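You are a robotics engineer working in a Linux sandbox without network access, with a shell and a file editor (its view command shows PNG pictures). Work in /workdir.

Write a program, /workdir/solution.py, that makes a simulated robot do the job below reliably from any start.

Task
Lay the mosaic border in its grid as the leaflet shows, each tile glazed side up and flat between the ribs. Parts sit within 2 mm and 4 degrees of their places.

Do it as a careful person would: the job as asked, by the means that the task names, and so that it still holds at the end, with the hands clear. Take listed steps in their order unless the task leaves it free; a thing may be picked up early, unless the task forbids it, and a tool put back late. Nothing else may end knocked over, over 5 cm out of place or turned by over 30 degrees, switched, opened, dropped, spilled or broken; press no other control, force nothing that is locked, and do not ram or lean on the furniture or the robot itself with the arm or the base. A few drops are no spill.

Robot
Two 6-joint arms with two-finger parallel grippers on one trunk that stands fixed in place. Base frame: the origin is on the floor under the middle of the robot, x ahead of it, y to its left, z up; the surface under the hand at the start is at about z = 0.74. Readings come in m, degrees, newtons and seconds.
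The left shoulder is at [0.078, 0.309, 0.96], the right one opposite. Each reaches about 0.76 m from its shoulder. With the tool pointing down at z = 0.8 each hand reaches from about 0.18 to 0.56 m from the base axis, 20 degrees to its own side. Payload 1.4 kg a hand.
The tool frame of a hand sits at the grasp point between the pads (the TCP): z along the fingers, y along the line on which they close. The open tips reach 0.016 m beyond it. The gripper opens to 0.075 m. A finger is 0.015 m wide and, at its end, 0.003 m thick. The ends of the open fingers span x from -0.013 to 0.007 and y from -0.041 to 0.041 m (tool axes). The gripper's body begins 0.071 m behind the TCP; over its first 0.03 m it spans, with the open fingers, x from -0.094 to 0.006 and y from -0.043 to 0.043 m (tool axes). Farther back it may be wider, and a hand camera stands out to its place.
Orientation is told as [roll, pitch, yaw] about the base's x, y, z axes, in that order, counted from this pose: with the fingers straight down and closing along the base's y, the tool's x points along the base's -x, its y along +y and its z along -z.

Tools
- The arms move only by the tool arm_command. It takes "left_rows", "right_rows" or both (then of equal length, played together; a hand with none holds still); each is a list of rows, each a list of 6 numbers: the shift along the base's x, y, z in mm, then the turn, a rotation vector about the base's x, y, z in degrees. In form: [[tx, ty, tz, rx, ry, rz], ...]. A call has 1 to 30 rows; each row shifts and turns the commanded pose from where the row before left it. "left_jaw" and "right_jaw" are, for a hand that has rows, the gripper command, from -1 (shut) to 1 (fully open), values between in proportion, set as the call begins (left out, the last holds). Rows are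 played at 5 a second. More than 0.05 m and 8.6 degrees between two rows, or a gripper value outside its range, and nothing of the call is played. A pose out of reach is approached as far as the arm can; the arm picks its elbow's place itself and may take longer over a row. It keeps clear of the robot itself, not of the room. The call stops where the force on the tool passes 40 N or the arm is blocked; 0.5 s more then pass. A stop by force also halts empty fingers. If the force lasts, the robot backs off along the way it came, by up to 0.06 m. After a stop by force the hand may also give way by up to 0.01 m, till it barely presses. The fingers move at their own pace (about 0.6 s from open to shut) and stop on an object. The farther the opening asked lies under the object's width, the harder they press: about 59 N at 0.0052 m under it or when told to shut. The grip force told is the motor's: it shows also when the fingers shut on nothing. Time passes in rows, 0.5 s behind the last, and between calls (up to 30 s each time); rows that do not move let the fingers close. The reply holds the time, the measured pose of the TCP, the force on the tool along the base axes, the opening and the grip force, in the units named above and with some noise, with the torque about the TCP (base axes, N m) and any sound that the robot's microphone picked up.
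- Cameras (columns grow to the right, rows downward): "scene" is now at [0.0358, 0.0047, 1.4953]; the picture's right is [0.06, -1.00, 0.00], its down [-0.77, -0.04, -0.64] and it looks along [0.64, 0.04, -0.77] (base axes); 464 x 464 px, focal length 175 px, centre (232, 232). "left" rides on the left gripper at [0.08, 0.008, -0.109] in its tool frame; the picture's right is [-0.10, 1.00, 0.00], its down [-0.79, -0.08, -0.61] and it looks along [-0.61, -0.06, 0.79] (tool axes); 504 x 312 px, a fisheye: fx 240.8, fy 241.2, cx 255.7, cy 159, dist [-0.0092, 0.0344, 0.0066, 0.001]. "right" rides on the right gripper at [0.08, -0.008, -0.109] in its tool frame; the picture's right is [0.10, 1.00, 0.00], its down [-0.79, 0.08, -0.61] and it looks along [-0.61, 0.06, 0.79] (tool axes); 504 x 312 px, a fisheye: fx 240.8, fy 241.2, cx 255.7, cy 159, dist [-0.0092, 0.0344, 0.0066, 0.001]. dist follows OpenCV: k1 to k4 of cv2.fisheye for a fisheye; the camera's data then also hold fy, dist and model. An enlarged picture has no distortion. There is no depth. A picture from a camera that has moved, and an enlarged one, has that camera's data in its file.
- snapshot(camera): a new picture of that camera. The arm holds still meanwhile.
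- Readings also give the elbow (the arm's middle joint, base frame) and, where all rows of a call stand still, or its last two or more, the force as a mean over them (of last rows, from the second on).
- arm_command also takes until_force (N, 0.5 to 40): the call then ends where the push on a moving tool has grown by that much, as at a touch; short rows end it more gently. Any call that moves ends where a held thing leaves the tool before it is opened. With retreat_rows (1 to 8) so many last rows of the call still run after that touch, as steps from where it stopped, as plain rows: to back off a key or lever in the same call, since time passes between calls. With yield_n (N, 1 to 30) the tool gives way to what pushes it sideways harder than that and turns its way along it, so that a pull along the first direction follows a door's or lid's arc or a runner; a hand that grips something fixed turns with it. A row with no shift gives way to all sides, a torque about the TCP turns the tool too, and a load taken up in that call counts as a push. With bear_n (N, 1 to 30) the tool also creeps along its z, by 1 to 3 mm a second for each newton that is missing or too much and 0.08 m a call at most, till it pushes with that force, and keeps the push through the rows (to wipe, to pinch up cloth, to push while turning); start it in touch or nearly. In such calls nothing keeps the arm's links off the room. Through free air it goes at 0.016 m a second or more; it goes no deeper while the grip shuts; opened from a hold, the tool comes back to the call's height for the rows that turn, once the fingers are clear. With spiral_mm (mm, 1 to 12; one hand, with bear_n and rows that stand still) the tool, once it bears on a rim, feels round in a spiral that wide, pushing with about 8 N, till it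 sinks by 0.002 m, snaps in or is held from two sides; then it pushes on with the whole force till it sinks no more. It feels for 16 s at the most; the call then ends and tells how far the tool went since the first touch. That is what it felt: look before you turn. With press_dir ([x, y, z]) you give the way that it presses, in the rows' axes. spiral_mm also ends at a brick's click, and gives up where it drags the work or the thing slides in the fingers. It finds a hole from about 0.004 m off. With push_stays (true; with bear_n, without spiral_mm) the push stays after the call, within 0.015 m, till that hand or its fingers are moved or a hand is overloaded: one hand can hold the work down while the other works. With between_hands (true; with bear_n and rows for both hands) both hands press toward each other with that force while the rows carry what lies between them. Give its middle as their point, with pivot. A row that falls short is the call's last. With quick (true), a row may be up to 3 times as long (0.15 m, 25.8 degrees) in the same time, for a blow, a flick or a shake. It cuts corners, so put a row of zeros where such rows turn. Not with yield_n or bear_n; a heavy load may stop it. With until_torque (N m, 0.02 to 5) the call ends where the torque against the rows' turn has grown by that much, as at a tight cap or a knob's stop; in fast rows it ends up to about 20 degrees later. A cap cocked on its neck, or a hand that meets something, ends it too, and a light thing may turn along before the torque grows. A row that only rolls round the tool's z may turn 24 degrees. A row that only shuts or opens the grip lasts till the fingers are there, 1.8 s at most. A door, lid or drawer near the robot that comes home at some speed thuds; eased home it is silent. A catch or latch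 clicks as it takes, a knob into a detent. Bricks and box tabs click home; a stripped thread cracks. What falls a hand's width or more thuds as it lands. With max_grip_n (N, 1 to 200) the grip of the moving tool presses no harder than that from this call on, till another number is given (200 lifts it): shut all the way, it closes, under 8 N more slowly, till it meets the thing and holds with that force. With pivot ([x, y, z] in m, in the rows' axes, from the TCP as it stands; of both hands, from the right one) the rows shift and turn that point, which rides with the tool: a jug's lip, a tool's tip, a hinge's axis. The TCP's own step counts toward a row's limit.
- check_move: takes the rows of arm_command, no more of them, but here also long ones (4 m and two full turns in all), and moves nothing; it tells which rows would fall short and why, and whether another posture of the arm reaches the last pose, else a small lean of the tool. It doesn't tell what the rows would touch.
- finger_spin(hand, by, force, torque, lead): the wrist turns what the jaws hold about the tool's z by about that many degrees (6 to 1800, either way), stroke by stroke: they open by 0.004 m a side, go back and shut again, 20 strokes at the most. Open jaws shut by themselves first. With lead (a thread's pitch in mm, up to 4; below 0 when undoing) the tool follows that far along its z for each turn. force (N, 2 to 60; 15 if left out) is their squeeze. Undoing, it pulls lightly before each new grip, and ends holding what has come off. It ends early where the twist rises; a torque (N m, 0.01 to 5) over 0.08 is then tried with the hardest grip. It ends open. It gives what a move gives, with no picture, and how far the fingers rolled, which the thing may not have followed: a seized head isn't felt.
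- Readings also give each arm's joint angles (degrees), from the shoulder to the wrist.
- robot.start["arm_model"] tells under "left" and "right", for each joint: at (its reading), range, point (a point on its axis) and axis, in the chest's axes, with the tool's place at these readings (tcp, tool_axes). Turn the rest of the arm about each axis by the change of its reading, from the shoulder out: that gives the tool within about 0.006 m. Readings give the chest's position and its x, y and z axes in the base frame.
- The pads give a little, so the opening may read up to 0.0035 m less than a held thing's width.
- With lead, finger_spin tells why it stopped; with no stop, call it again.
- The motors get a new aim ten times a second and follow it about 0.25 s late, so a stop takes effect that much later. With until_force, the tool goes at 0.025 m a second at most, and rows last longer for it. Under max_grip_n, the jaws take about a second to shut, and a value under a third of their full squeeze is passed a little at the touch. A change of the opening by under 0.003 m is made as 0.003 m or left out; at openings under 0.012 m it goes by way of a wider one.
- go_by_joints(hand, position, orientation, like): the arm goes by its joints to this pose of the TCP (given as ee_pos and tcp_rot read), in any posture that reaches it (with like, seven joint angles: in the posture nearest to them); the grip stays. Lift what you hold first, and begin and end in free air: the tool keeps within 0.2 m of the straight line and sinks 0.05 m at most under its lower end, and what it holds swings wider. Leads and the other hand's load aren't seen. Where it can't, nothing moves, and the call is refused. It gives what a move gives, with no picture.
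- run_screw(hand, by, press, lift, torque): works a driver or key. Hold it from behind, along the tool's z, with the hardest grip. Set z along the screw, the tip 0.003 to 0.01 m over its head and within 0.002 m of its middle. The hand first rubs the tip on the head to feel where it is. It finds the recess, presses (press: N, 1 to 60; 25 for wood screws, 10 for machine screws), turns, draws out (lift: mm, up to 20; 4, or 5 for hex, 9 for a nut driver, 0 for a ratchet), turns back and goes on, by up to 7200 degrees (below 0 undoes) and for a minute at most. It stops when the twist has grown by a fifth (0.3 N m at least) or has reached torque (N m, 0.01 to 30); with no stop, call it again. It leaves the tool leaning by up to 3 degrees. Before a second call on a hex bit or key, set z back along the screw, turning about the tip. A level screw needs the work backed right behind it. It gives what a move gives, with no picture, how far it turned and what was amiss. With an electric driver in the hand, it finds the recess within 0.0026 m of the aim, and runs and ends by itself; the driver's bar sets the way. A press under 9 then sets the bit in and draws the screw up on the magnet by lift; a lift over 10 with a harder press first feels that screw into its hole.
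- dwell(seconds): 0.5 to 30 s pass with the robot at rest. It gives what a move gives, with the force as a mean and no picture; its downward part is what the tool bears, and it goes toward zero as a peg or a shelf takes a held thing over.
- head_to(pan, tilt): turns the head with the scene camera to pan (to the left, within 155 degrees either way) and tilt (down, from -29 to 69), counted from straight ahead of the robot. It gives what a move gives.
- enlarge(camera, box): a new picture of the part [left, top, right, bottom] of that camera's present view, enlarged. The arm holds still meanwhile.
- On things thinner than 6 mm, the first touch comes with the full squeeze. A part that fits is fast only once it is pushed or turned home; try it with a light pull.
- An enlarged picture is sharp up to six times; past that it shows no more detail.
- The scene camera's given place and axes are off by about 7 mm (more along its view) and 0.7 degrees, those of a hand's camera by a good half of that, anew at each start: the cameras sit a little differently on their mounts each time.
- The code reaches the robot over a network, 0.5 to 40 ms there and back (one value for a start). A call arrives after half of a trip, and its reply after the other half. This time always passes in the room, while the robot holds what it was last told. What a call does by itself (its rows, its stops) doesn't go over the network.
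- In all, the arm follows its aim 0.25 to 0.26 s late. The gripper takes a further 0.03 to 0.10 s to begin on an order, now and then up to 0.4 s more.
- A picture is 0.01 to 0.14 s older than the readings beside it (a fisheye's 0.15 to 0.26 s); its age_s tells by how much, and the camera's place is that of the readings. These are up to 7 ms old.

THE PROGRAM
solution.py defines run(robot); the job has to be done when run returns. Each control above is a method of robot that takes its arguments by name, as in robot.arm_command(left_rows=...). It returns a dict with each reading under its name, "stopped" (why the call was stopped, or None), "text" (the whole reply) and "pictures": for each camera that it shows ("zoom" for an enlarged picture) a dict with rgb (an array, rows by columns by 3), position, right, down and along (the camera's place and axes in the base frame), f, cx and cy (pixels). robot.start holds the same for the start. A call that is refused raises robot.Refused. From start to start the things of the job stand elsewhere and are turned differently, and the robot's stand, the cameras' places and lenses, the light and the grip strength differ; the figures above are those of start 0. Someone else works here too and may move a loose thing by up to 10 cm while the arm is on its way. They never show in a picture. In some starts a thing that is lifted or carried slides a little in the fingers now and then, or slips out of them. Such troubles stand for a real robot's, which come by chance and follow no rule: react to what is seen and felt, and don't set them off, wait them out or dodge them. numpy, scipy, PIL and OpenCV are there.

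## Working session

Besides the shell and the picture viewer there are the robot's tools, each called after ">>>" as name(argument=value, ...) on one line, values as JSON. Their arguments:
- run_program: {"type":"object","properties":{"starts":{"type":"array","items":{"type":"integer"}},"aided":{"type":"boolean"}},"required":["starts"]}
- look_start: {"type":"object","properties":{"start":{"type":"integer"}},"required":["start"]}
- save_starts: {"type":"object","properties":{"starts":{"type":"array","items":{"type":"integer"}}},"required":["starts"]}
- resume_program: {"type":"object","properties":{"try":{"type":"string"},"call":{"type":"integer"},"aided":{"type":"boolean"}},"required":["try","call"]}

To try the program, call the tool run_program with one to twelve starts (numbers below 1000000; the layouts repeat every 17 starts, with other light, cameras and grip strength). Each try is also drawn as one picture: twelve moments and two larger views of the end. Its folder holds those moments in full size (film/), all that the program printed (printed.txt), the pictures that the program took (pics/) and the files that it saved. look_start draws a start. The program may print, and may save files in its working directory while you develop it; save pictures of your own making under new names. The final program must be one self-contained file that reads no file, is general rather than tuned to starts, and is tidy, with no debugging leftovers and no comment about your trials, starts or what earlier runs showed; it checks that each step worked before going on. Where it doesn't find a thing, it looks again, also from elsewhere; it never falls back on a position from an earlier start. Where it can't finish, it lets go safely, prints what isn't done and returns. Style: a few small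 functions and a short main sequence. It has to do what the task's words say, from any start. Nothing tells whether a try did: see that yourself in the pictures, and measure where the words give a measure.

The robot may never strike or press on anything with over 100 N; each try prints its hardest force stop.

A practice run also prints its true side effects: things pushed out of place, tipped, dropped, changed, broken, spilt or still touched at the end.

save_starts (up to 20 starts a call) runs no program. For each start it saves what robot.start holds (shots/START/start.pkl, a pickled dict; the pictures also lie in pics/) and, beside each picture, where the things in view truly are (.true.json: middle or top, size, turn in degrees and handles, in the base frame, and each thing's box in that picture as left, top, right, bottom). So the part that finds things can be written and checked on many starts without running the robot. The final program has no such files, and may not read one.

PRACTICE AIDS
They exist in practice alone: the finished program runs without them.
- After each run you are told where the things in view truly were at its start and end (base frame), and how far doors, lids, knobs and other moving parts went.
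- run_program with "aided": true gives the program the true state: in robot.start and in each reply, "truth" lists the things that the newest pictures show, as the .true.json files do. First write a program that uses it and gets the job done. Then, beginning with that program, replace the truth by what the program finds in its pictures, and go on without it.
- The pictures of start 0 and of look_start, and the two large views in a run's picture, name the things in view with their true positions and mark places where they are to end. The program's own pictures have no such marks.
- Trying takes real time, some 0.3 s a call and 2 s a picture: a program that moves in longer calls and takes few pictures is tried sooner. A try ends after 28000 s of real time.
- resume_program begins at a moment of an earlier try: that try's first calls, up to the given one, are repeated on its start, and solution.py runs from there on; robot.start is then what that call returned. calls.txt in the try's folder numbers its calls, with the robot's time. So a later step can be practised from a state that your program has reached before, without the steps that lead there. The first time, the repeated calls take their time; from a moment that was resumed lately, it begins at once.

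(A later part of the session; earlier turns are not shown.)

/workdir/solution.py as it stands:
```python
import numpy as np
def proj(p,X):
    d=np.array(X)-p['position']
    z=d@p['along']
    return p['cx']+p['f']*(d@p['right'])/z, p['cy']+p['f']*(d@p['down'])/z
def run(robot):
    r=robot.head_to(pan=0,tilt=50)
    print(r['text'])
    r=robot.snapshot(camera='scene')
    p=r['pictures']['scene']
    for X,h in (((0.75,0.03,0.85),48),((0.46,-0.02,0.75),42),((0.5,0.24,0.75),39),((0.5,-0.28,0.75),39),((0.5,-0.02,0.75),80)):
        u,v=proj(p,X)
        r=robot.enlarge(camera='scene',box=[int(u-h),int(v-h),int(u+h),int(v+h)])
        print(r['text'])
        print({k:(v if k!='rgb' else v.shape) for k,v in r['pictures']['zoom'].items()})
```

View /workdir/pics/leaf.png

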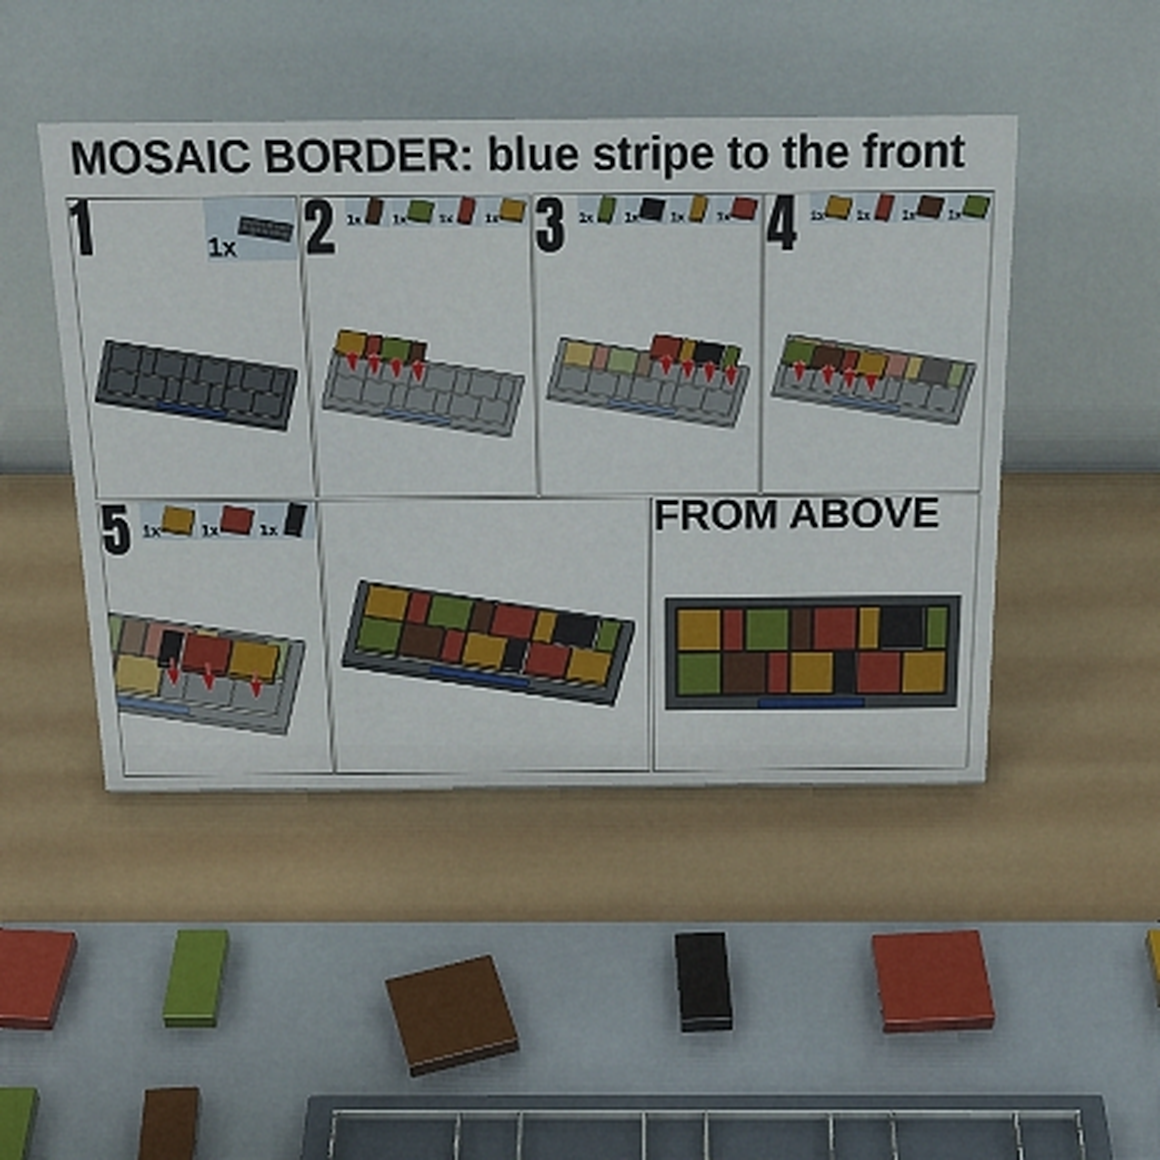

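View /workdir/pics/m.png

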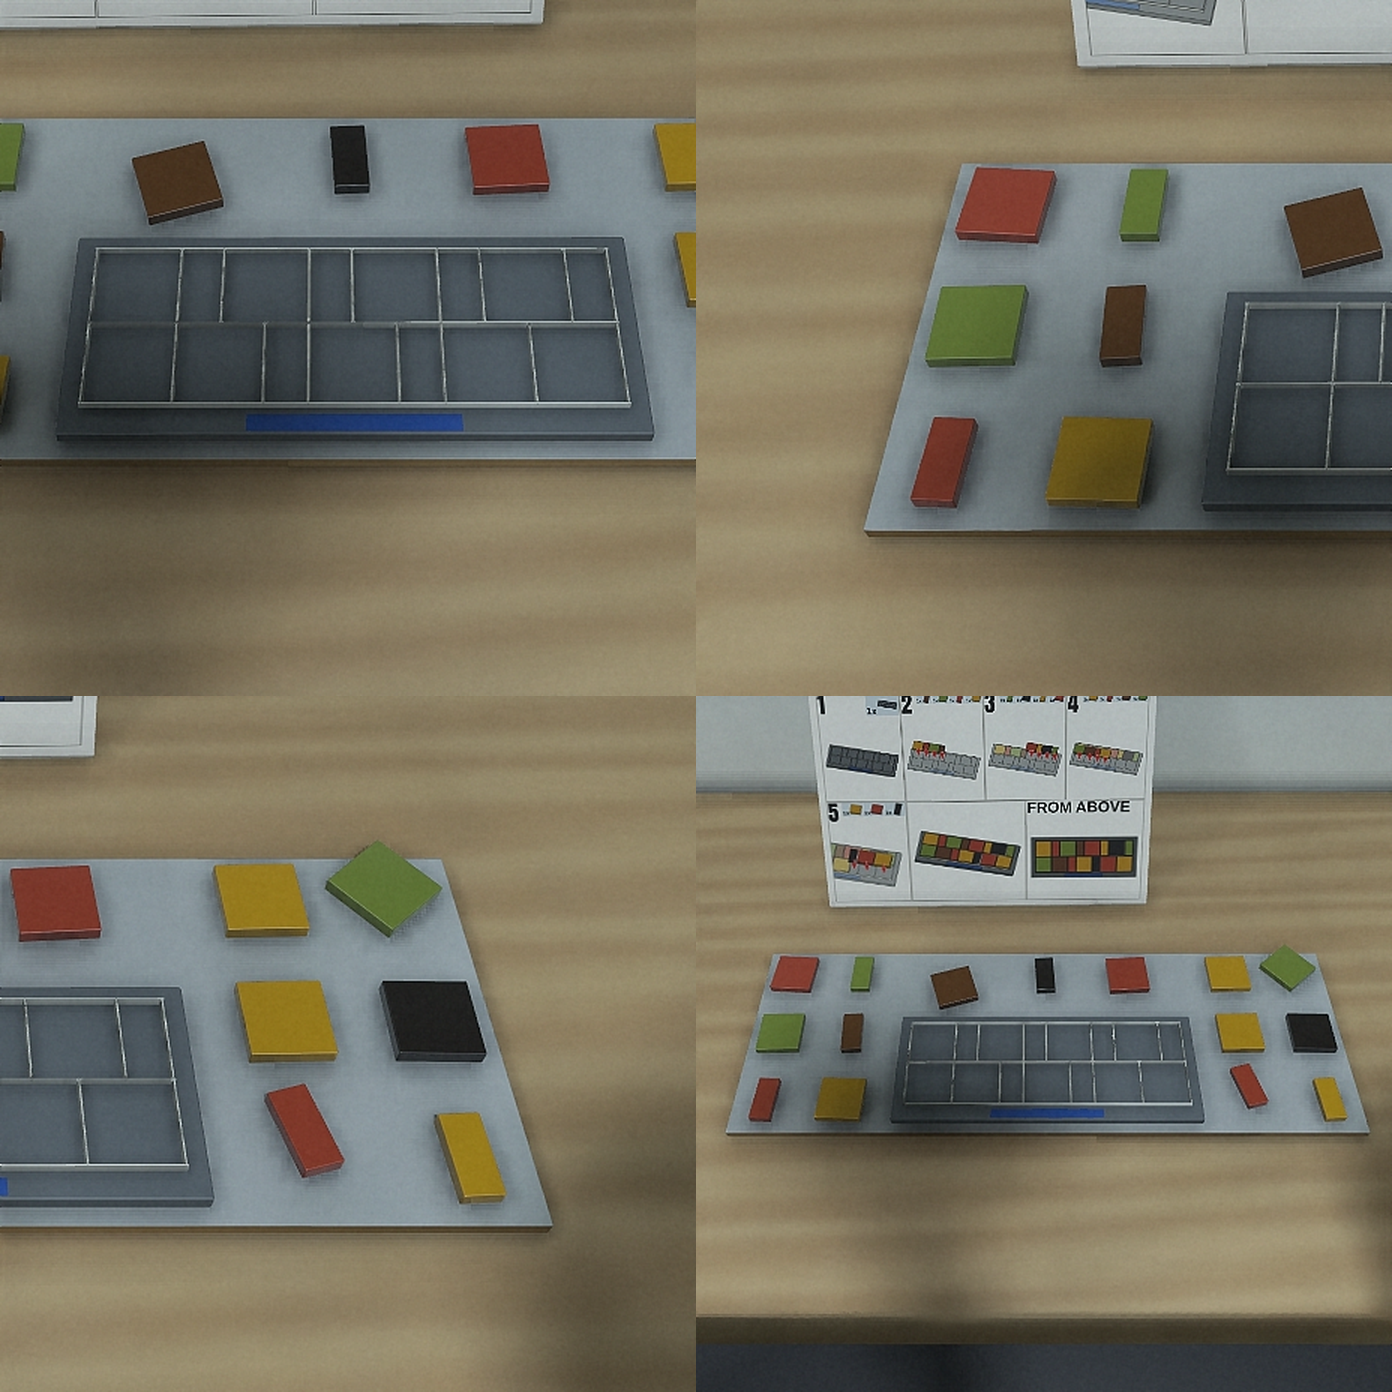

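View /workdir/runs/003_start0/film.png

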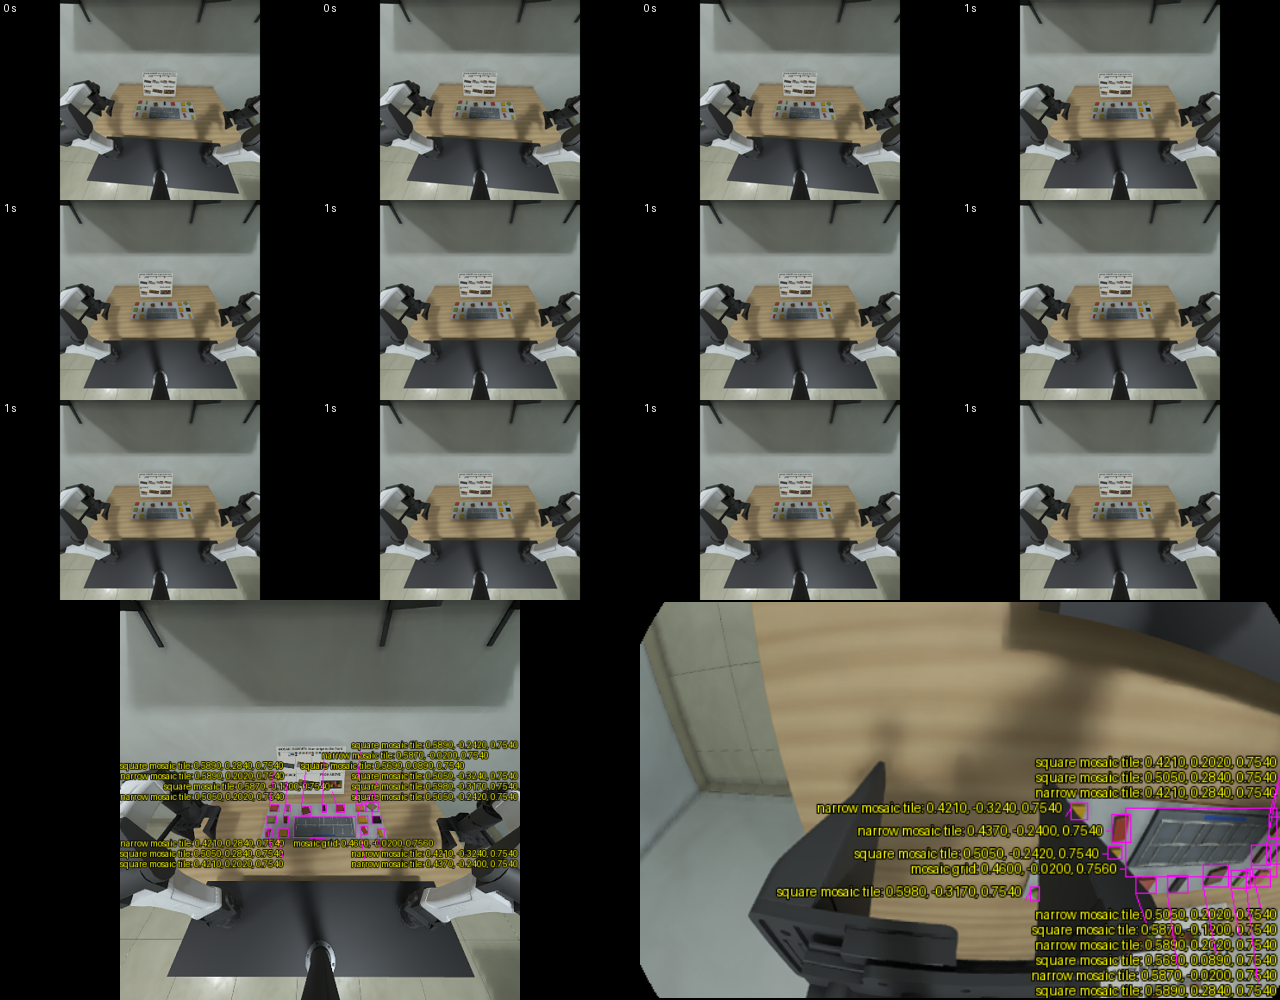

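```bash
cd /workdir; python3 - <<'E'
from PIL import Image
import pickle,json
im=Image.new('RGB',(464*3,300*6))
for s in range(17):
    d=pickle.load(open(f'shots/{s}/start.pkl','rb'))
    print(s,d['left_ee_pos'],d['left_tcp_rot'],d['right_ee_pos'],d['right_tcp_rot'],d['head pan, tilt'],d['pictures']['scene']['f'],d['pictures']['left']['f'],d['chest position'])
    im.paste(Image.fromarray(d['pictures']['scene']['rgb'][80:380]),(s%3*464,s//3*300))
im.save('pics/m.png')
for s in range(17):
    t=json.load(open(f'shots/{s}/pics/000_scene.true.json'))['things']
    g=[x for x in t if 'grid' in x['name']][0]
    print(s,g['centre'],g['yaw'],[(x['name'][0],round((x['centre'][0]-g['centre'][0])*1000),round((x['centre'][1]-g['centre'][1])*1000),int(x['yaw'])) for x in t if 'tile' in x['name'] ])
E
```

```text
0 [0.2788, 0.4348, 0.9884] [0.5, 0.1, 0.3] [0.2404, -0.4893, 0.9655] [-0.5, 0.0, -0.3] [3.3, 50.3] 175.4 240.8 [0.0001, -0.0001, 0.9599]
1 [0.2812, 0.4321, 0.9635] [0.7, 0.0, 0.3] [0.2852, -0.1732, 1.0221] [0.5, -0.1, 0.2] [-7.4, 56.0] 203.1 240.8 [-0.0001, -0.0001, 0.96]Traceback (most recent call last):
  File "<stdin>", line 6, in <module>
KeyError: 'head pan, tilt'
```

View /workdir/pics/m.png

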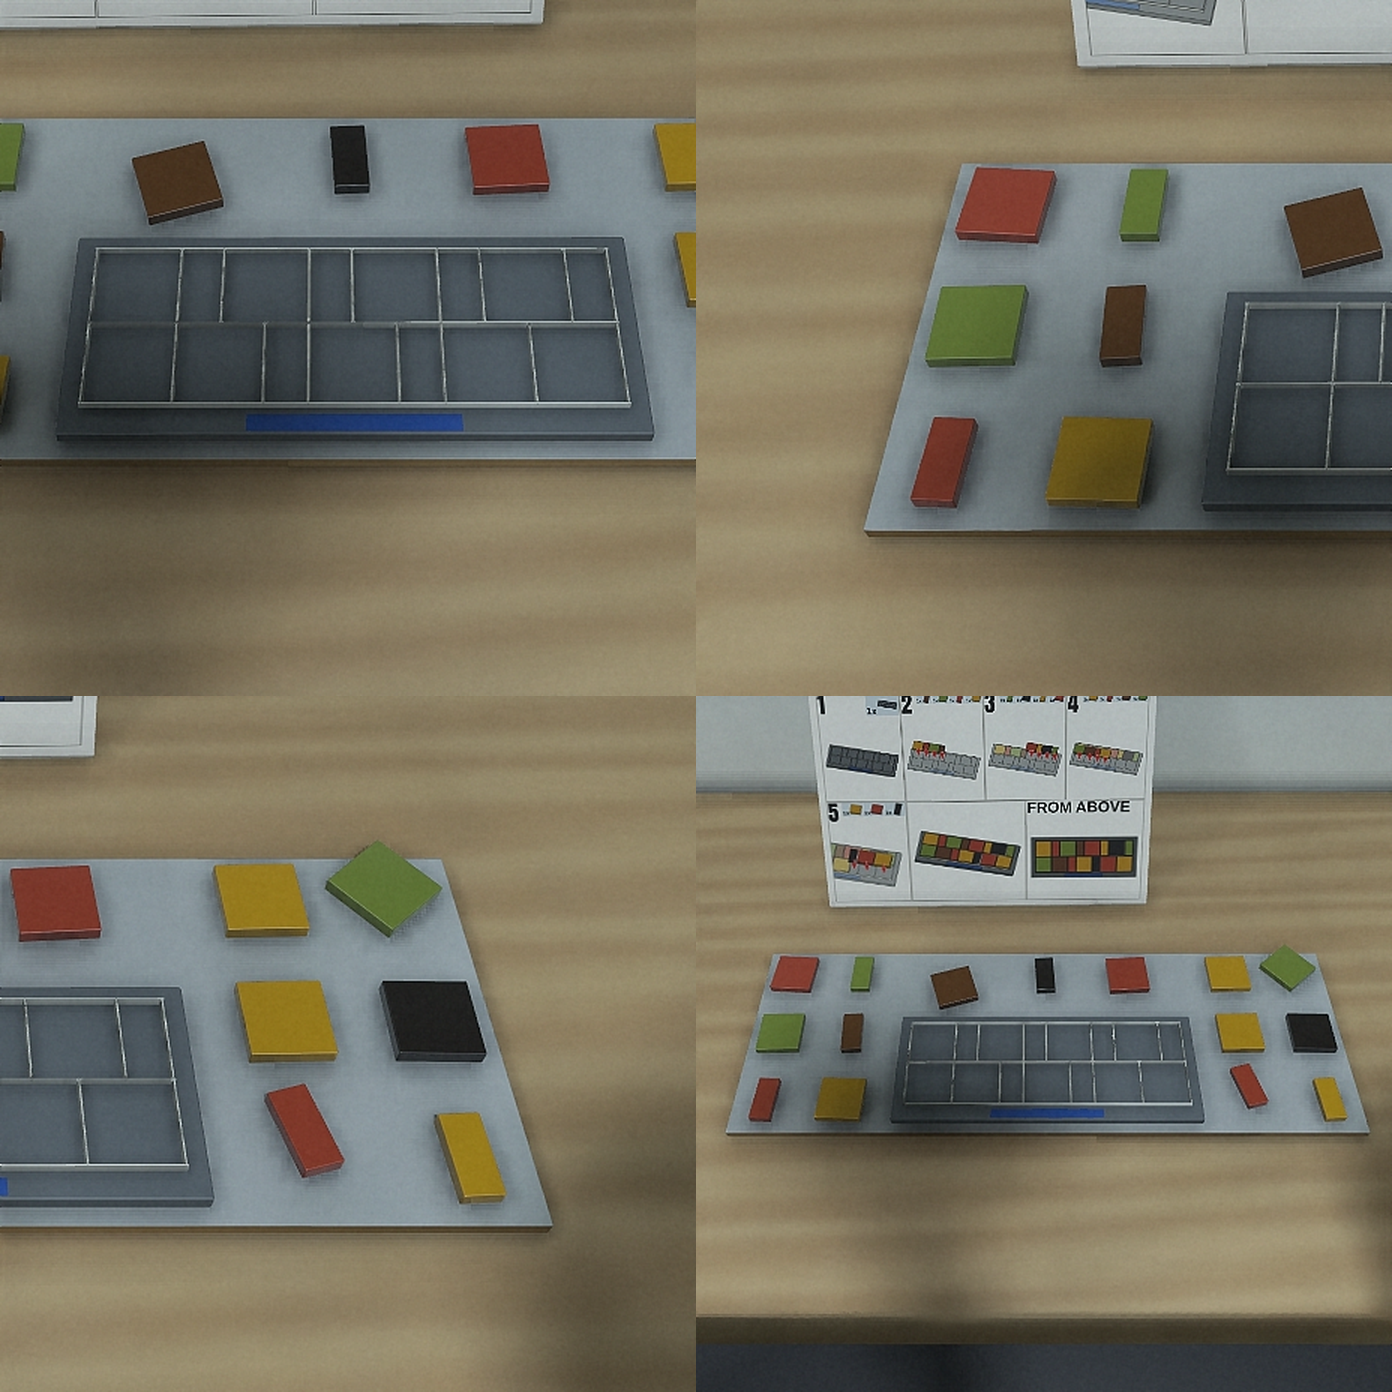

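```bash
cd /workdir; python3 - <<'E'
from PIL import Image
import pickle,json
im=Image.new('RGB',(464*3,300*6))
for s in range(17):
    d=pickle.load(open(f'shots/{s}/start.pkl','rb'))
    print(s,d['left_ee_pos'],d['left_tcp_rot'],d['right_ee_pos'],d['right_tcp_rot'],d.get('head pan, tilt'),d['pictures']['scene']['f'],d['pictures']['left']['f'],d['pictures']['scene']['position'],d['pictures']['scene']['along'],d['pictures']['scene']['rgb'].shape)
    if s==2: print(d['text'])
    im.paste(Image.fromarray(d['pictures']['scene']['rgb'][80:380]),(s%3*464,s//3*300))
im.save('pics/m.png')
for s in range(17):
    t=json.load(open(f'shots/{s}/pics/000_scene.true.json'))['things']
    g=[x for x in t if 'grid' in x['name']][0]
    print(s,g['centre'],g['yaw'],[(x['name'][0],round((x['centre'][0]-g['centre'][0])*1000),round((x['centre'][1]-g['centre'][1])*1000),int(x['yaw'])) for x in t if 'tile' in x['name'] and abs(x['yaw']-g['yaw'])>5 ])
E
```

```text
0 [0.2788, 0.4348, 0.9884] [0.5, 0.1, 0.3] [0.2404, -0.4893, 0.9655] [-0.5, 0.0, -0.3] [3.3, 50.3] 175.4 240.8 [0.0358 0.0047 1.4953] [ 0.6371  0.0365 -0.7699] (464, 464, 3)
1 [0.2812, 0.4321, 0.9635] [0.7, 0.0, 0.3] [0.2852, -0.1732, 1.0221] [0.5, -0.1, 0.2] [-7.4, 56.0] 203.1 240.8 [ 0.029  -0.0098  1.4876] [ 0.5547 -0.0724 -0.8289] (464, 464, 3)
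2 [0.3151, 0.1107, 0.966] [-0.5, -0.1, -0.2] [0.2817, -0.1796, 1.0207] [0.4, -0.1, 0.1] None 637.4 240.8 [-0.4883 -1.4433  1.8237] [ 0.4665  0.7289 -0.5012] (464, 464, 3)
clock: 0.0
left_ee_pos: [0.3151, 0.1107, 0.966]
left_tcp_rot: [-0.5, -0.1, -0.2]
left_wrist_force: [-0.5, 0.3, 0.0]
left_ft_torque: [0.04, 0.01, 0.01]
left_gripper_width: 0.0751
left_grip_force: 0.1
left_joint angles: [32.2, 17.8, 0.0, 87.2, 74.7, 89.7, 32.0]
left_elbow: [0.1451, 0.246, 1.2111]
right_ee_pos: [0.2817, -0.1796, 1.0207]
right_tcp_rot: [0.4, -0.1, 0.1]
right_wrist_force: [-0.2, 0.7, -0.1]
right_ft_torque: [-0.06, -0.01, -0.03]
right_gripper_width: 0.0751
right_grip_force: 0.0
right_joint angles: [24.2, 4.6, 0.0, 90.5, 84.6, 89.7, 24.1]
right_elbow: [0.098, -0.283, 1.2228]
chest position: [0.0001, -0.0, 0.9601]
chest axes: [[1.0, 0.0, 0.0], [0.0, 1.0, 0.0], [0.0, 0.0, 1.0]]
3 [0.3072, 0.1277, 0.9657] [0.0, 0.4, -0.3] [0.2726, -0.4492, 0.9648] [-0.5, 0.2, -0.2] [5.9, 58.4] 229.1 240.8 [0.0263 0.0075 1.4844] [ 0.5206  0.0541 -0.8521] (464, 464, 3)
4 [0.3276, 0.2187, 1.0009] [-0.1, 0.3, -0.2] [0.2837, -0.4274, 0.9658] [-0.5, -0.1, -0.3] None 327.8 240.8 [-0.1865 -1.4551  1.7106] [ 0.0135  0.9114 -0.4114] (464, 464, 3)
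5 [0.2799, 0.433, 0.9923] [0.6, 0.0, 0.3] [0.3667, -0.2382, 0.9655] [0.3, -0.2, 0.2] None 328.9 240.8 [ 0.1755 -1.3077  1.5621] [-0.095   0.8979 -0.4299] (464, 464, 3)
6 [0.263, 0.4551, 1.0077] [0.4, 0.0, 0.2] [0.2558, -0.4645, 1.02] [-0.5, 0.0, -0.2] [-0.7, 47.5] 231.8 240.8 [ 3.8800e-02 -1.0000e-03  1.4995e+00] [ 0.6756 -0.008  -0.7372] (464, 464, 3)
7 [0.3117, 0.1205, 0.9656] [-0.5, -0.2, -0.3] [0.2395, -0.4849, 1.0138] [-0.5, 0.1, -0.6] [2.2, 46.9] 202.2 240.8 [0.0392 0.0032 1.5003] [ 0.6823  0.0258 -0.7306] (464, 464, 3)
8 [0.264, 0.0737, 1.0102] [0.1, -0.3, -0.2] [0.317, -0.2357, 0.9964] [0.3, -0.1, 0.3] None 290.5 240.8 [-0.1559 -1.5076  1.4701] [ 0.0395  0.9371 -0.3467] (464, 464, 3)
9 [0.3501, 0.1811, 0.9657] [-0.5, 0.0, -0.2] [0.3073, -0.129, 0.9659] [0.3, 0.1, 0.2] None 637.4 240.8 [-1.4255 -1.4659  1.6206] [ 0.749   0.5951 -0.2914] (464, 464, 3)
10 [0.2602, 0.0854, 1.0094] [-0.1, -0.3, -0.3] [0.2396, -0.4859, 1.0172] [-0.6, 0.0, -0.3] [1.1, 61.1] 222.3 240.8 [2.3300e-02 1.4000e-03 1.4811e+00] [ 0.4825  0.0095 -0.8759] (464, 464, 3)
11 [0.292, 0.1634, 1.001] [0.1, -0.3, -0.2] [0.2855, -0.4241, 0.9964] [-0.4, 0.0, -0.3] [6.9, 56.7] 208.1 240.8 [0.0282 0.009  1.4866] [ 0.5448  0.0664 -0.8359] (464, 464, 3)
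12 [0.2918, 0.4115, 0.9938] [0.4, 0.2, 0.2] [0.2975, -0.2595, 1.0141] [0.4, -0.1, 0.3] None 279.2 240.8 [-0.3301 -1.5786  1.4652] [ 0.1012  0.9394 -0.3274] (464, 464, 3)
13 [0.2655, 0.4577, 0.9646] [0.5, 0.1, 0.3] [0.345, -0.1926, 0.9656] [0.5, -0.3, 0.3] [0.8, 64.0] 195.6 240.8 [1.9600e-02 9.0000e-04 1.4778e+00] [ 0.439   0.0059 -0.8985] (464, 464, 3)
14 [0.2983, 0.1497, 0.9656] [-0.3, 0.0, -0.3] [0.2706, -0.4434, 0.9617] [-0.4, 0.3, -0.2] [5.8, 60.2] 185.1 240.8 [0.0241 0.0072 1.4822] [ 0.4942  0.0506 -0.8679] (464, 464, 3)
15 [0.2732, 0.0247, 0.963] [0.0, -0.2, -0.3] [0.2977, -0.2591, 0.9652] [0.4, -0.2, 0.2] [-12.3, 57.6] 180.1 240.8 [ 0.0261 -0.0158  1.4856] [ 0.5239 -0.1143 -0.8441] (464, 464, 3)
16 [0.3162, 0.1109, 0.9654] [0.2, -0.3, -0.3] [0.2523, -0.4669, 1.0106] [-0.3, 0.1, 0.4] [3.2, 60.8] 236.9 240.8 [0.0236 0.0039 1.4815] [ 0.4872  0.0275 -0.8729] (464, 464, 3)
0 [0.46, -0.02, 0.756] -90.0 [('s', 138, -297, -50), ('s', 109, 109, 17), ('n', -23, -220, -75)]
1 [0.46, -0.02, 0.756] -90.0 [('n', -21, 286, -165), ('s', 47, 290, -39), ('s', -25, 206, 173), ('s', 122, -234, 70)]
2 [0.46, -0.02, 0.756] -90.0 [('s', 64, -294, 172), ('n', -56, -212, 57), ('n', 117, -20, 13)]
3 [0.46, 0.08, 0.756] -90.0 [('n', -15, 309, -69), ('s', 58, 293, 105)]
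4 [0.464, 0.124, 0.756] -92.0 [('n', 146, 227, 121), ('n', -34, -218, -44)]
5 [0.46, -0.02, 0.756] -90.0 [('n', -59, 287, 30), ('n', -57, -322, 0), ('n', 109, -8, 9)]
6 [0.46, 0.03, 0.756] -90.0 [('n', 36, 205, -169), ('s', 33, 321, 109), ('s', 114, 101, 0), ('n', -50, -232, 6)]
7 [0.459, -0.015, 0.756] -92.0 [('s', 123, -85, -122), ('s', 153, 281, -177)]
8 [0.46, -0.07, 0.756] -90.0 [('n', -50, 320, 18), ('s', 146, -291, 67)]
9 [0.46, 0.08, 0.756] -90.0 [('n', 57, 232, 86), ('n', -39, -240, -143), ('s', 146, 313, 155), ('s', 145, -224, -47)]
10 [0.46, -0.02, 0.756] -90.0 [('n', 63, 212, -144), ('n', -22, -289, 98), ('n', 149, 223, -47)]
11 [0.46, 0.13, 0.756] -90.0 [('s', 120, -86, 46), ('n', -50, -305, 32), ('n', 134, 23, 18)]
12 [0.46, -0.07, 0.756] -90.0 [('s', 114, -317, 74), ('s', 117, -83, -117), ('s', 117, 109, -9)]
13 [0.46, 0.03, 0.756] -90.0 [('s', 35, -238, -104)]
14 [0.46, 0.08, 0.756] -90.0 [('s', 55, -231, 151), ('n', -45, 322, 81), ('s', 141, -286, 93), ('n', 53, 240, -144), ('s', 128, -84, -100), ('s', 140, 317, 62)]
15 [0.46, -0.07, 0.756] -90.0 [('n', 50, 241, -114), ('n', -19, -311, -163), ('s', 113, 89, 61), ('n', 121, 15, 32)]
16 [0.462, 0.024, 0.756] -88.0 [('n', 33, 240, 19), ('n', 117, 236, 8), ('n', -13, -215, 122)]
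```

View /workdir/pics/m.png

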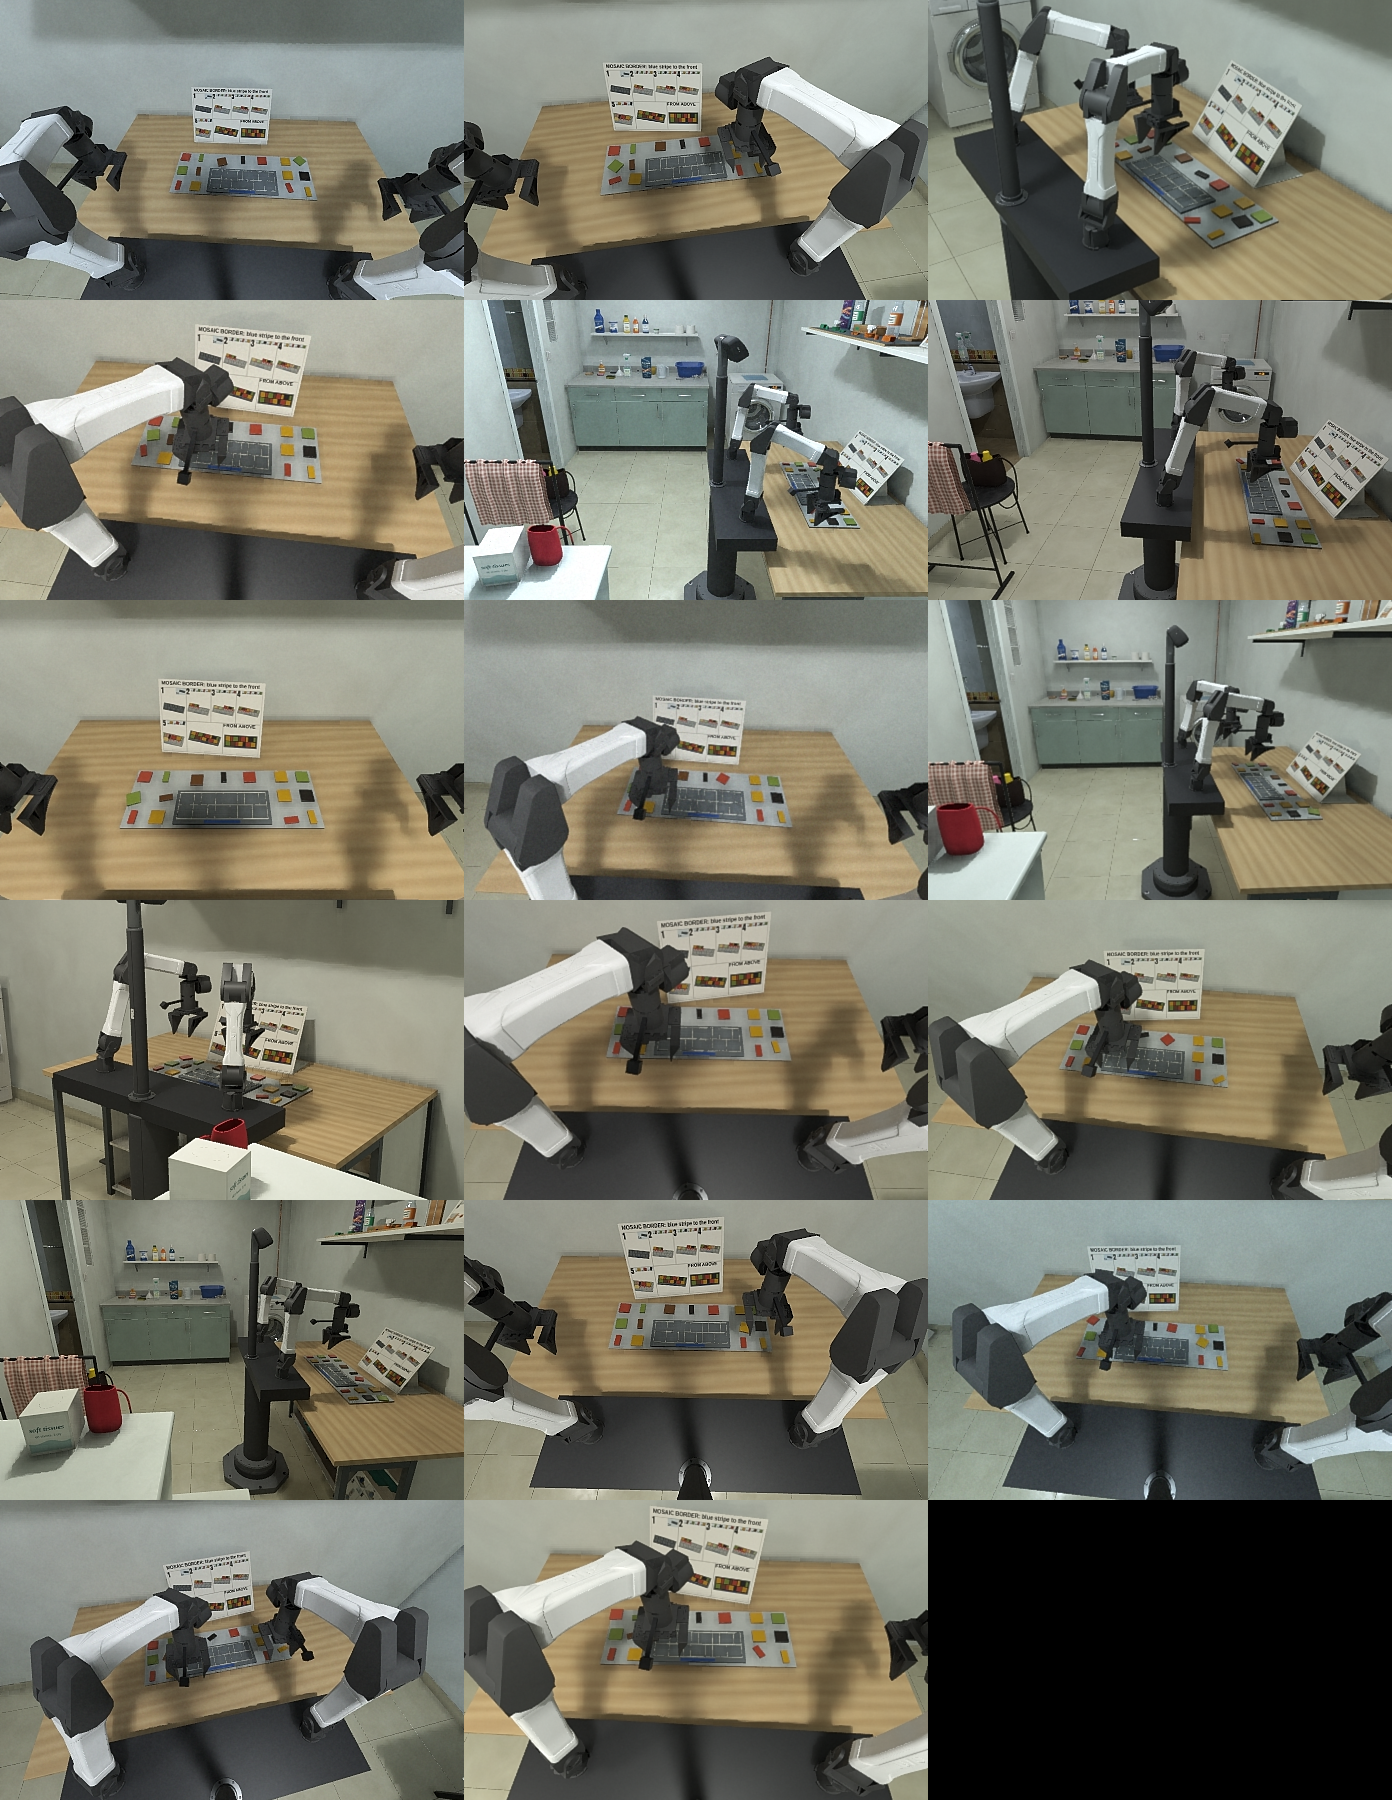

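```bash
mkdir -p /workdir/dev; cd /workdir; cat > dev/base.py <<'E'
import numpy as np, cv2, pickle, time
from scipy.spatial.transform import Rotation as Rot
DOWN=np.diag([-1.,1.,-1.])
def rot_of(rpy): return Rot.from_euler('xyz',rpy,degrees=True).as_matrix()@DOWN
def tool_rot(yaw,lean): return Rot.from_euler('yz',[-lean,yaw],degrees=True).as_matrix()@DOWN
class Arm:
    def __init__(s,robot,side):
        s.robot,s.side=robot,side
        s.read(robot.start); s.cp,s.cR=s.p.copy(),s.R.copy()
    def read(s,r):
        s.last=r
        s.p=np.array(r[s.side+'_ee_pos']); s.R=rot_of(r[s.side+'_tcp_rot']); s.q=np.array(r[s.side+'_joint angles']); s.F=np.array(r[s.side+'_wrist_force'])
    def go(s,p,R,step=0.03,turn=6,still=0,**kw):
        d=np.array(p)-s.cp; w=Rot.from_matrix(R@s.cR.T).as_rotvec(degrees=True)
        n=int(max(1,np.ceil(np.linalg.norm(d)/step),np.ceil(np.linalg.norm(w)/turn)))
        rows=[list(np.r_[d*1000,w]/n)]*n+[[0]*6]*still
        for i in range(0,len(rows),30):
            t=time.time()
            r=s.robot.arm_command(**{s.side+'_rows':[[float(x) for x in row] for row in rows[i:i+30]]},**kw)
        s.cp,s.cR=np.array(p,float),R
        s.read(r)
        print(s.side,'t',r['clock'],'cmd',np.round(s.cp*1000,1),'err',np.round((s.p-s.cp)*1000,1),np.round(Rot.from_matrix(s.R@s.cR.T).as_rotvec(degrees=True),1),'q',s.q,'F',s.F,r['stopped'],list(r.get('pictures',{})),round(time.time()-t,2))
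        return r
E
cat > dev/kin.py <<'E'
import numpy as np,pickle
from scipy.spatial.transform import Rotation as Rot
from scipy.optimize import least_squares
import sys; sys.path.insert(0,'/workdir/dev')
from base import *
d=pickle.load(open('/workdir/shots/0/start.pkl','rb'))
M=d['arm_model']
def fk(side,q,M=M):
    m=M[side]; p=np.array(m['tcp']); R=np.array(m['tool_axes']).T
    for i in range(6,-1,-1):
        a=np.array(m['axis'][i])
        if not a.any(): continue
        T=Rot.from_rotvec(a/np.linalg.norm(a)*np.radians(q[i]-m['at'][i])).as_matrix()
        c=np.array(m['point'][i]); p=c+T@(p-c); R=T@R
    return p+[0,0,0.96],R
def ik(side,p,R):
    m=M[side]; rg=np.array(m['range']); idx=[0,1,3,4,5,6]
    def f(x):
        q=np.zeros(7); q[idx]=x; pp,RR=fk(side,q)
        return np.r_[(pp-p)*1000,Rot.from_matrix(RR@R.T).as_rotvec(degrees=True)*5]
    s=least_squares(f,[0,40,60,60,90,0],bounds=(rg[idx,0],rg[idx,1]))
    return s.x,np.abs(s.fun).max()
if __name__=='__main__':
    np.set_printoptions(precision=1,suppress=True,linewidth=200)
    for s in range(1,5):
        e=pickle.load(open(f'/workdir/shots/{s}/start.pkl','rb'))
        for side in('left','right'):
            print(fk(side,e[side+'_joint angles'])[0]*1000,np.array(e[side+'_ee_pos'])*1000)
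    for x in(0.3,0.36,0.44,0.49,0.59):
        for y in (0.43,0.3,0.15,0.0,-0.1):
            for yaw in(0,-90,90):
                for lean in range(0,61,5):
                    q,e=ik('left',np.array([x,y,0.775]),tool_rot(yaw,lean))
                    if e<0.1 and q[2]>25: print(x,y,yaw,lean,q); break
E
python3 dev/kin.py
```

```text
[281.  432.1 963.6] [281.2 432.1 963.5]
[ 285.5 -173.2 1021.9] [ 285.2 -173.2 1022.1]
[315.2 110.6 965.5] [315.1 110.7 966. ]
[ 281.8 -179.7 1020.7] [ 281.7 -179.6 1020.7]
[306.9 127.6 965.7] [307.2 127.7 965.7]
[ 272.6 -449.1  964.9] [ 272.6 -449.2  964.8]
[ 327.8  218.9 1000.5] [ 327.6  218.7 1000.9]
[ 284.  -427.5  965.7] [ 283.7 -427.4  965.8]
0.3 0.43 0 0 [-24.6  26.3 123.4  30.3  90.  -24.6]
0.3 0.43 -90 0 [ -19.7   17.   138.1   24.9   90.  -109.7]
0.3 0.43 90 0 [-36.   23.7 127.6  28.6  90.   54.1]
0.3 0.3 0 0 [ -0.   21.8 130.8  27.4  90.   -0. ]
0.3 0.3 -90 0 [ 10.4  15.2 140.7  24.   90.  -79.6]
0.3 0.3 90 0 [-10.4  15.2 140.8  24.   90.   79.6]
0.3 0.15 0 0 [ 27.8  27.7 121.1  31.2  90.   27.8]
0.3 0.15 -90 0 [ 39.   25.7 124.4  29.9  90.  -51. ]
0.3 0.15 90 0 [ 23.8  18.2 136.3  25.5  90.  113.8]
0.3 0.0 0 0 [46.6 43.3 93.3 43.4 90.  46.6]
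0.3 0.0 -90 0 [ 55.1  44.5  91.1  44.4  90.  -34.9]
0.3 -0.1 0 0 [54.6 60.4 60.6 59.  90.  54.6]
0.3 -0.1 -90 0 [ 61.6  64.9  51.9  63.2  90.  -28.4]
0.36 0.43 0 0 [-20.7  35.3 107.8  36.9  90.  -20.7]
0.36 0.43 -90 0 [ -16.    26.2  123.5   30.2   90.  -106. ]
0.36 0.43 90 0 [-30.1  31.9 113.9  34.2  90.   59.9]
0.36 0.3 0 0 [ -0.   31.4 114.7  33.9  90.    0. ]
0.36 0.3 -90 0 [  8.4  24.8 125.9  29.3  90.  -81.6]
0.36 0.3 90 0 [ -8.4  24.8 125.9  29.3  90.   81.7]
0.36 0.15 0 0 [ 23.6  36.6 105.5  37.9  90.   23.6]
0.36 0.15 -90 0 [ 32.9  33.6 110.9  35.5  90.  -57.1]
0.36 0.15 90 0 [ 19.5  27.2 121.9  30.9  90.  109.5]
0.36 0.0 0 0 [41.1 52.  76.9 51.1 90.  41.1]
0.36 0.0 -90 0 [ 48.9  52.   76.9  51.1  90.  -41.1]
0.36 -0.1 0 0 [49.3 75.5 30.7 73.8 90.  49.3]
0.36 -0.1 -90 5 [ 55.1  70.1  40.8  65.   87.1 -34.8]
0.44 0.43 0 0 [-17.   49.3  82.1  48.6  90.  -17. ]
0.44 0.43 -90 0 [ -12.7   39.1  101.    39.9   90.  -102.7]
0.44 0.43 90 0 [-24.6  44.2  91.6  44.2  90.   65.4]
0.44 0.3 0 0 [-0.  45.4 89.4 45.2 90.   0. ]
0.44 0.3 -90 0 [  6.6  37.9 103.3  38.9  90.  -83.4]
0.44 0.3 90 0 [ -6.6  37.8 103.3  38.9  90.   83.4]
0.44 0.15 0 0 [19.5 50.6 79.6 49.8 90.  19.5]
0.44 0.15 -90 0 [ 27.1  45.9  88.5  45.6  90.  -62.9]
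0.44 0.15 90 0 [ 15.6  39.9  99.5  40.6  90.  105.6]
0.44 0.0 0 0 [35.3 70.7 40.3 69.  90.  35.3]
0.44 0.0 -90 0 [ 42.2  67.8  46.2  66.1  90.  -47.8]
0.44 -0.1 0 20 [ 47.7  72.7  35.6  57.9 104.6  45.9]
0.44 -0.1 -90 20 [ 45.3  71.9  37.3  56.3  76.1 -42.9]
0.49 0.43 0 0 [-15.3  60.7  60.   59.2  90.  -15.3]
0.49 0.43 -90 0 [ -11.3   48.2   84.1   47.7   90.  -101.3]
0.49 0.43 90 0 [-22.   53.7  73.7  52.6  90.   68. ]
0.49 0.3 0 0 [-0.  56.1 69.  54.9 90.   0. ]
0.49 0.3 -90 0 [  5.8  47.   86.4  46.6  90.  -84.1]
0.49 0.3 90 0 [-5.8 47.  86.5 46.6 90.  84.2]
0.49 0.15 0 0 [17.6 62.4 56.7 60.9 90.  17.6]
0.49 0.15 -90 0 [ 24.3  55.5  70.1  54.4  90.  -65.7]
0.49 0.15 90 0 [ 13.8  49.1  82.4  48.5  90.  103.9]
0.49 0.0 0 10 [34.  73.9 32.9 64.9 95.6 33.6]
0.49 0.0 -90 10 [ 36.2  73.6  33.4  67.   81.9 -53.4]
0.49 -0.1 0 30 [ 46.1  75.7  31.5  50.9 111.1  42. ]
0.49 -0.1 -90 35 [ 38.4  71.3  41.6  43.6  63.3 -45.9]
0.59 0.43 0 15 [-13.8  74.7  31.6  59.1  86.5 -13.3]
0.59 0.43 90 30 [ -9.1  77.5  26.7  70.5 119.6  79.5]
0.59 0.3 0 15 [-0.  66.6 47.7 50.7 90.   0. ]
0.59 0.3 -90 10 [  1.6  77.4  25.6  76.7  80.  -88.4]
0.59 0.3 90 10 [ -1.6  77.3  25.8  76.6 100.   88.4]
0.59 0.15 0 20 [16.3 67.2 47.  46.5 95.5 15.3]
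0.59 0.15 -90 35 [  9.7  76.8  29.3  67.2  55.6 -78.2]
0.59 0.0 0 35 [ 32.5  72.3  40.6  36.5 108.   27.6]
0.59 0.0 -90 55 [ 19.6  80.5  30.2  43.7  39.5 -58.1]
0.59 -0.1 0 55 [ 43.7  79.1  36.5  18.4 124.4  28.7]
```

```bash
cd /workdir; cat > dev/e1.py <<'E'
def zoom(robot,side,u,v,k):
    w,h=504/k,312/k
    return robot.enlarge(camera=side,box=[u-w/2,v-h/2,u+w/2,v+h/2])
def run(robot):
    np.set_printoptions(precision=1,suppress=True,linewidth=200)
    a=Arm(robot,'left')
    r=a.go([0.40,0.10,0.88],tool_rot(0,0))
    print(r['text'])
    r=a.go([0.46,0.09,0.80],tool_rot(0,0))
    r=robot.snapshot(camera='left')
    for u,v,k in((252,156,1),(252,156,2),(255,170,4),(190,170,6),(320,170,6)):
        r=zoom(robot,'left',u,v,k); print(r['text'],{k:(v.tolist() if hasattr(v,'tolist') else v) if k!='rgb' else v.shape for k,v in r['pictures']['zoom'].items()})
    r=a.go([0.46,0.09,0.80],tool_rot(0,0),left_jaw=-1,still=4)
    for u,v,k in((252,156,2),(255,170,5)):
        r=zoom(robot,'left',u,v,k)
    r=a.go([0.46,0.09,0.80],tool_rot(0,20),left_jaw=0.3,still=4)
    print(r['text'])
    for u,v,k in((252,156,2),(255,170,4)):
        r=zoom(robot,'left',u,v,k)
    for ax in range(3):
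        for d in (1,1,1,1,1,1,-1,-1,-1,-1,-1,-1,-1,-1,1,1):
            p=a.cp.copy(); p[ax]+=d*0.001
            a.go(p,a.cR)
E
cat dev/base.py dev/e1.py > solution.py
```

```text
(no output)
```

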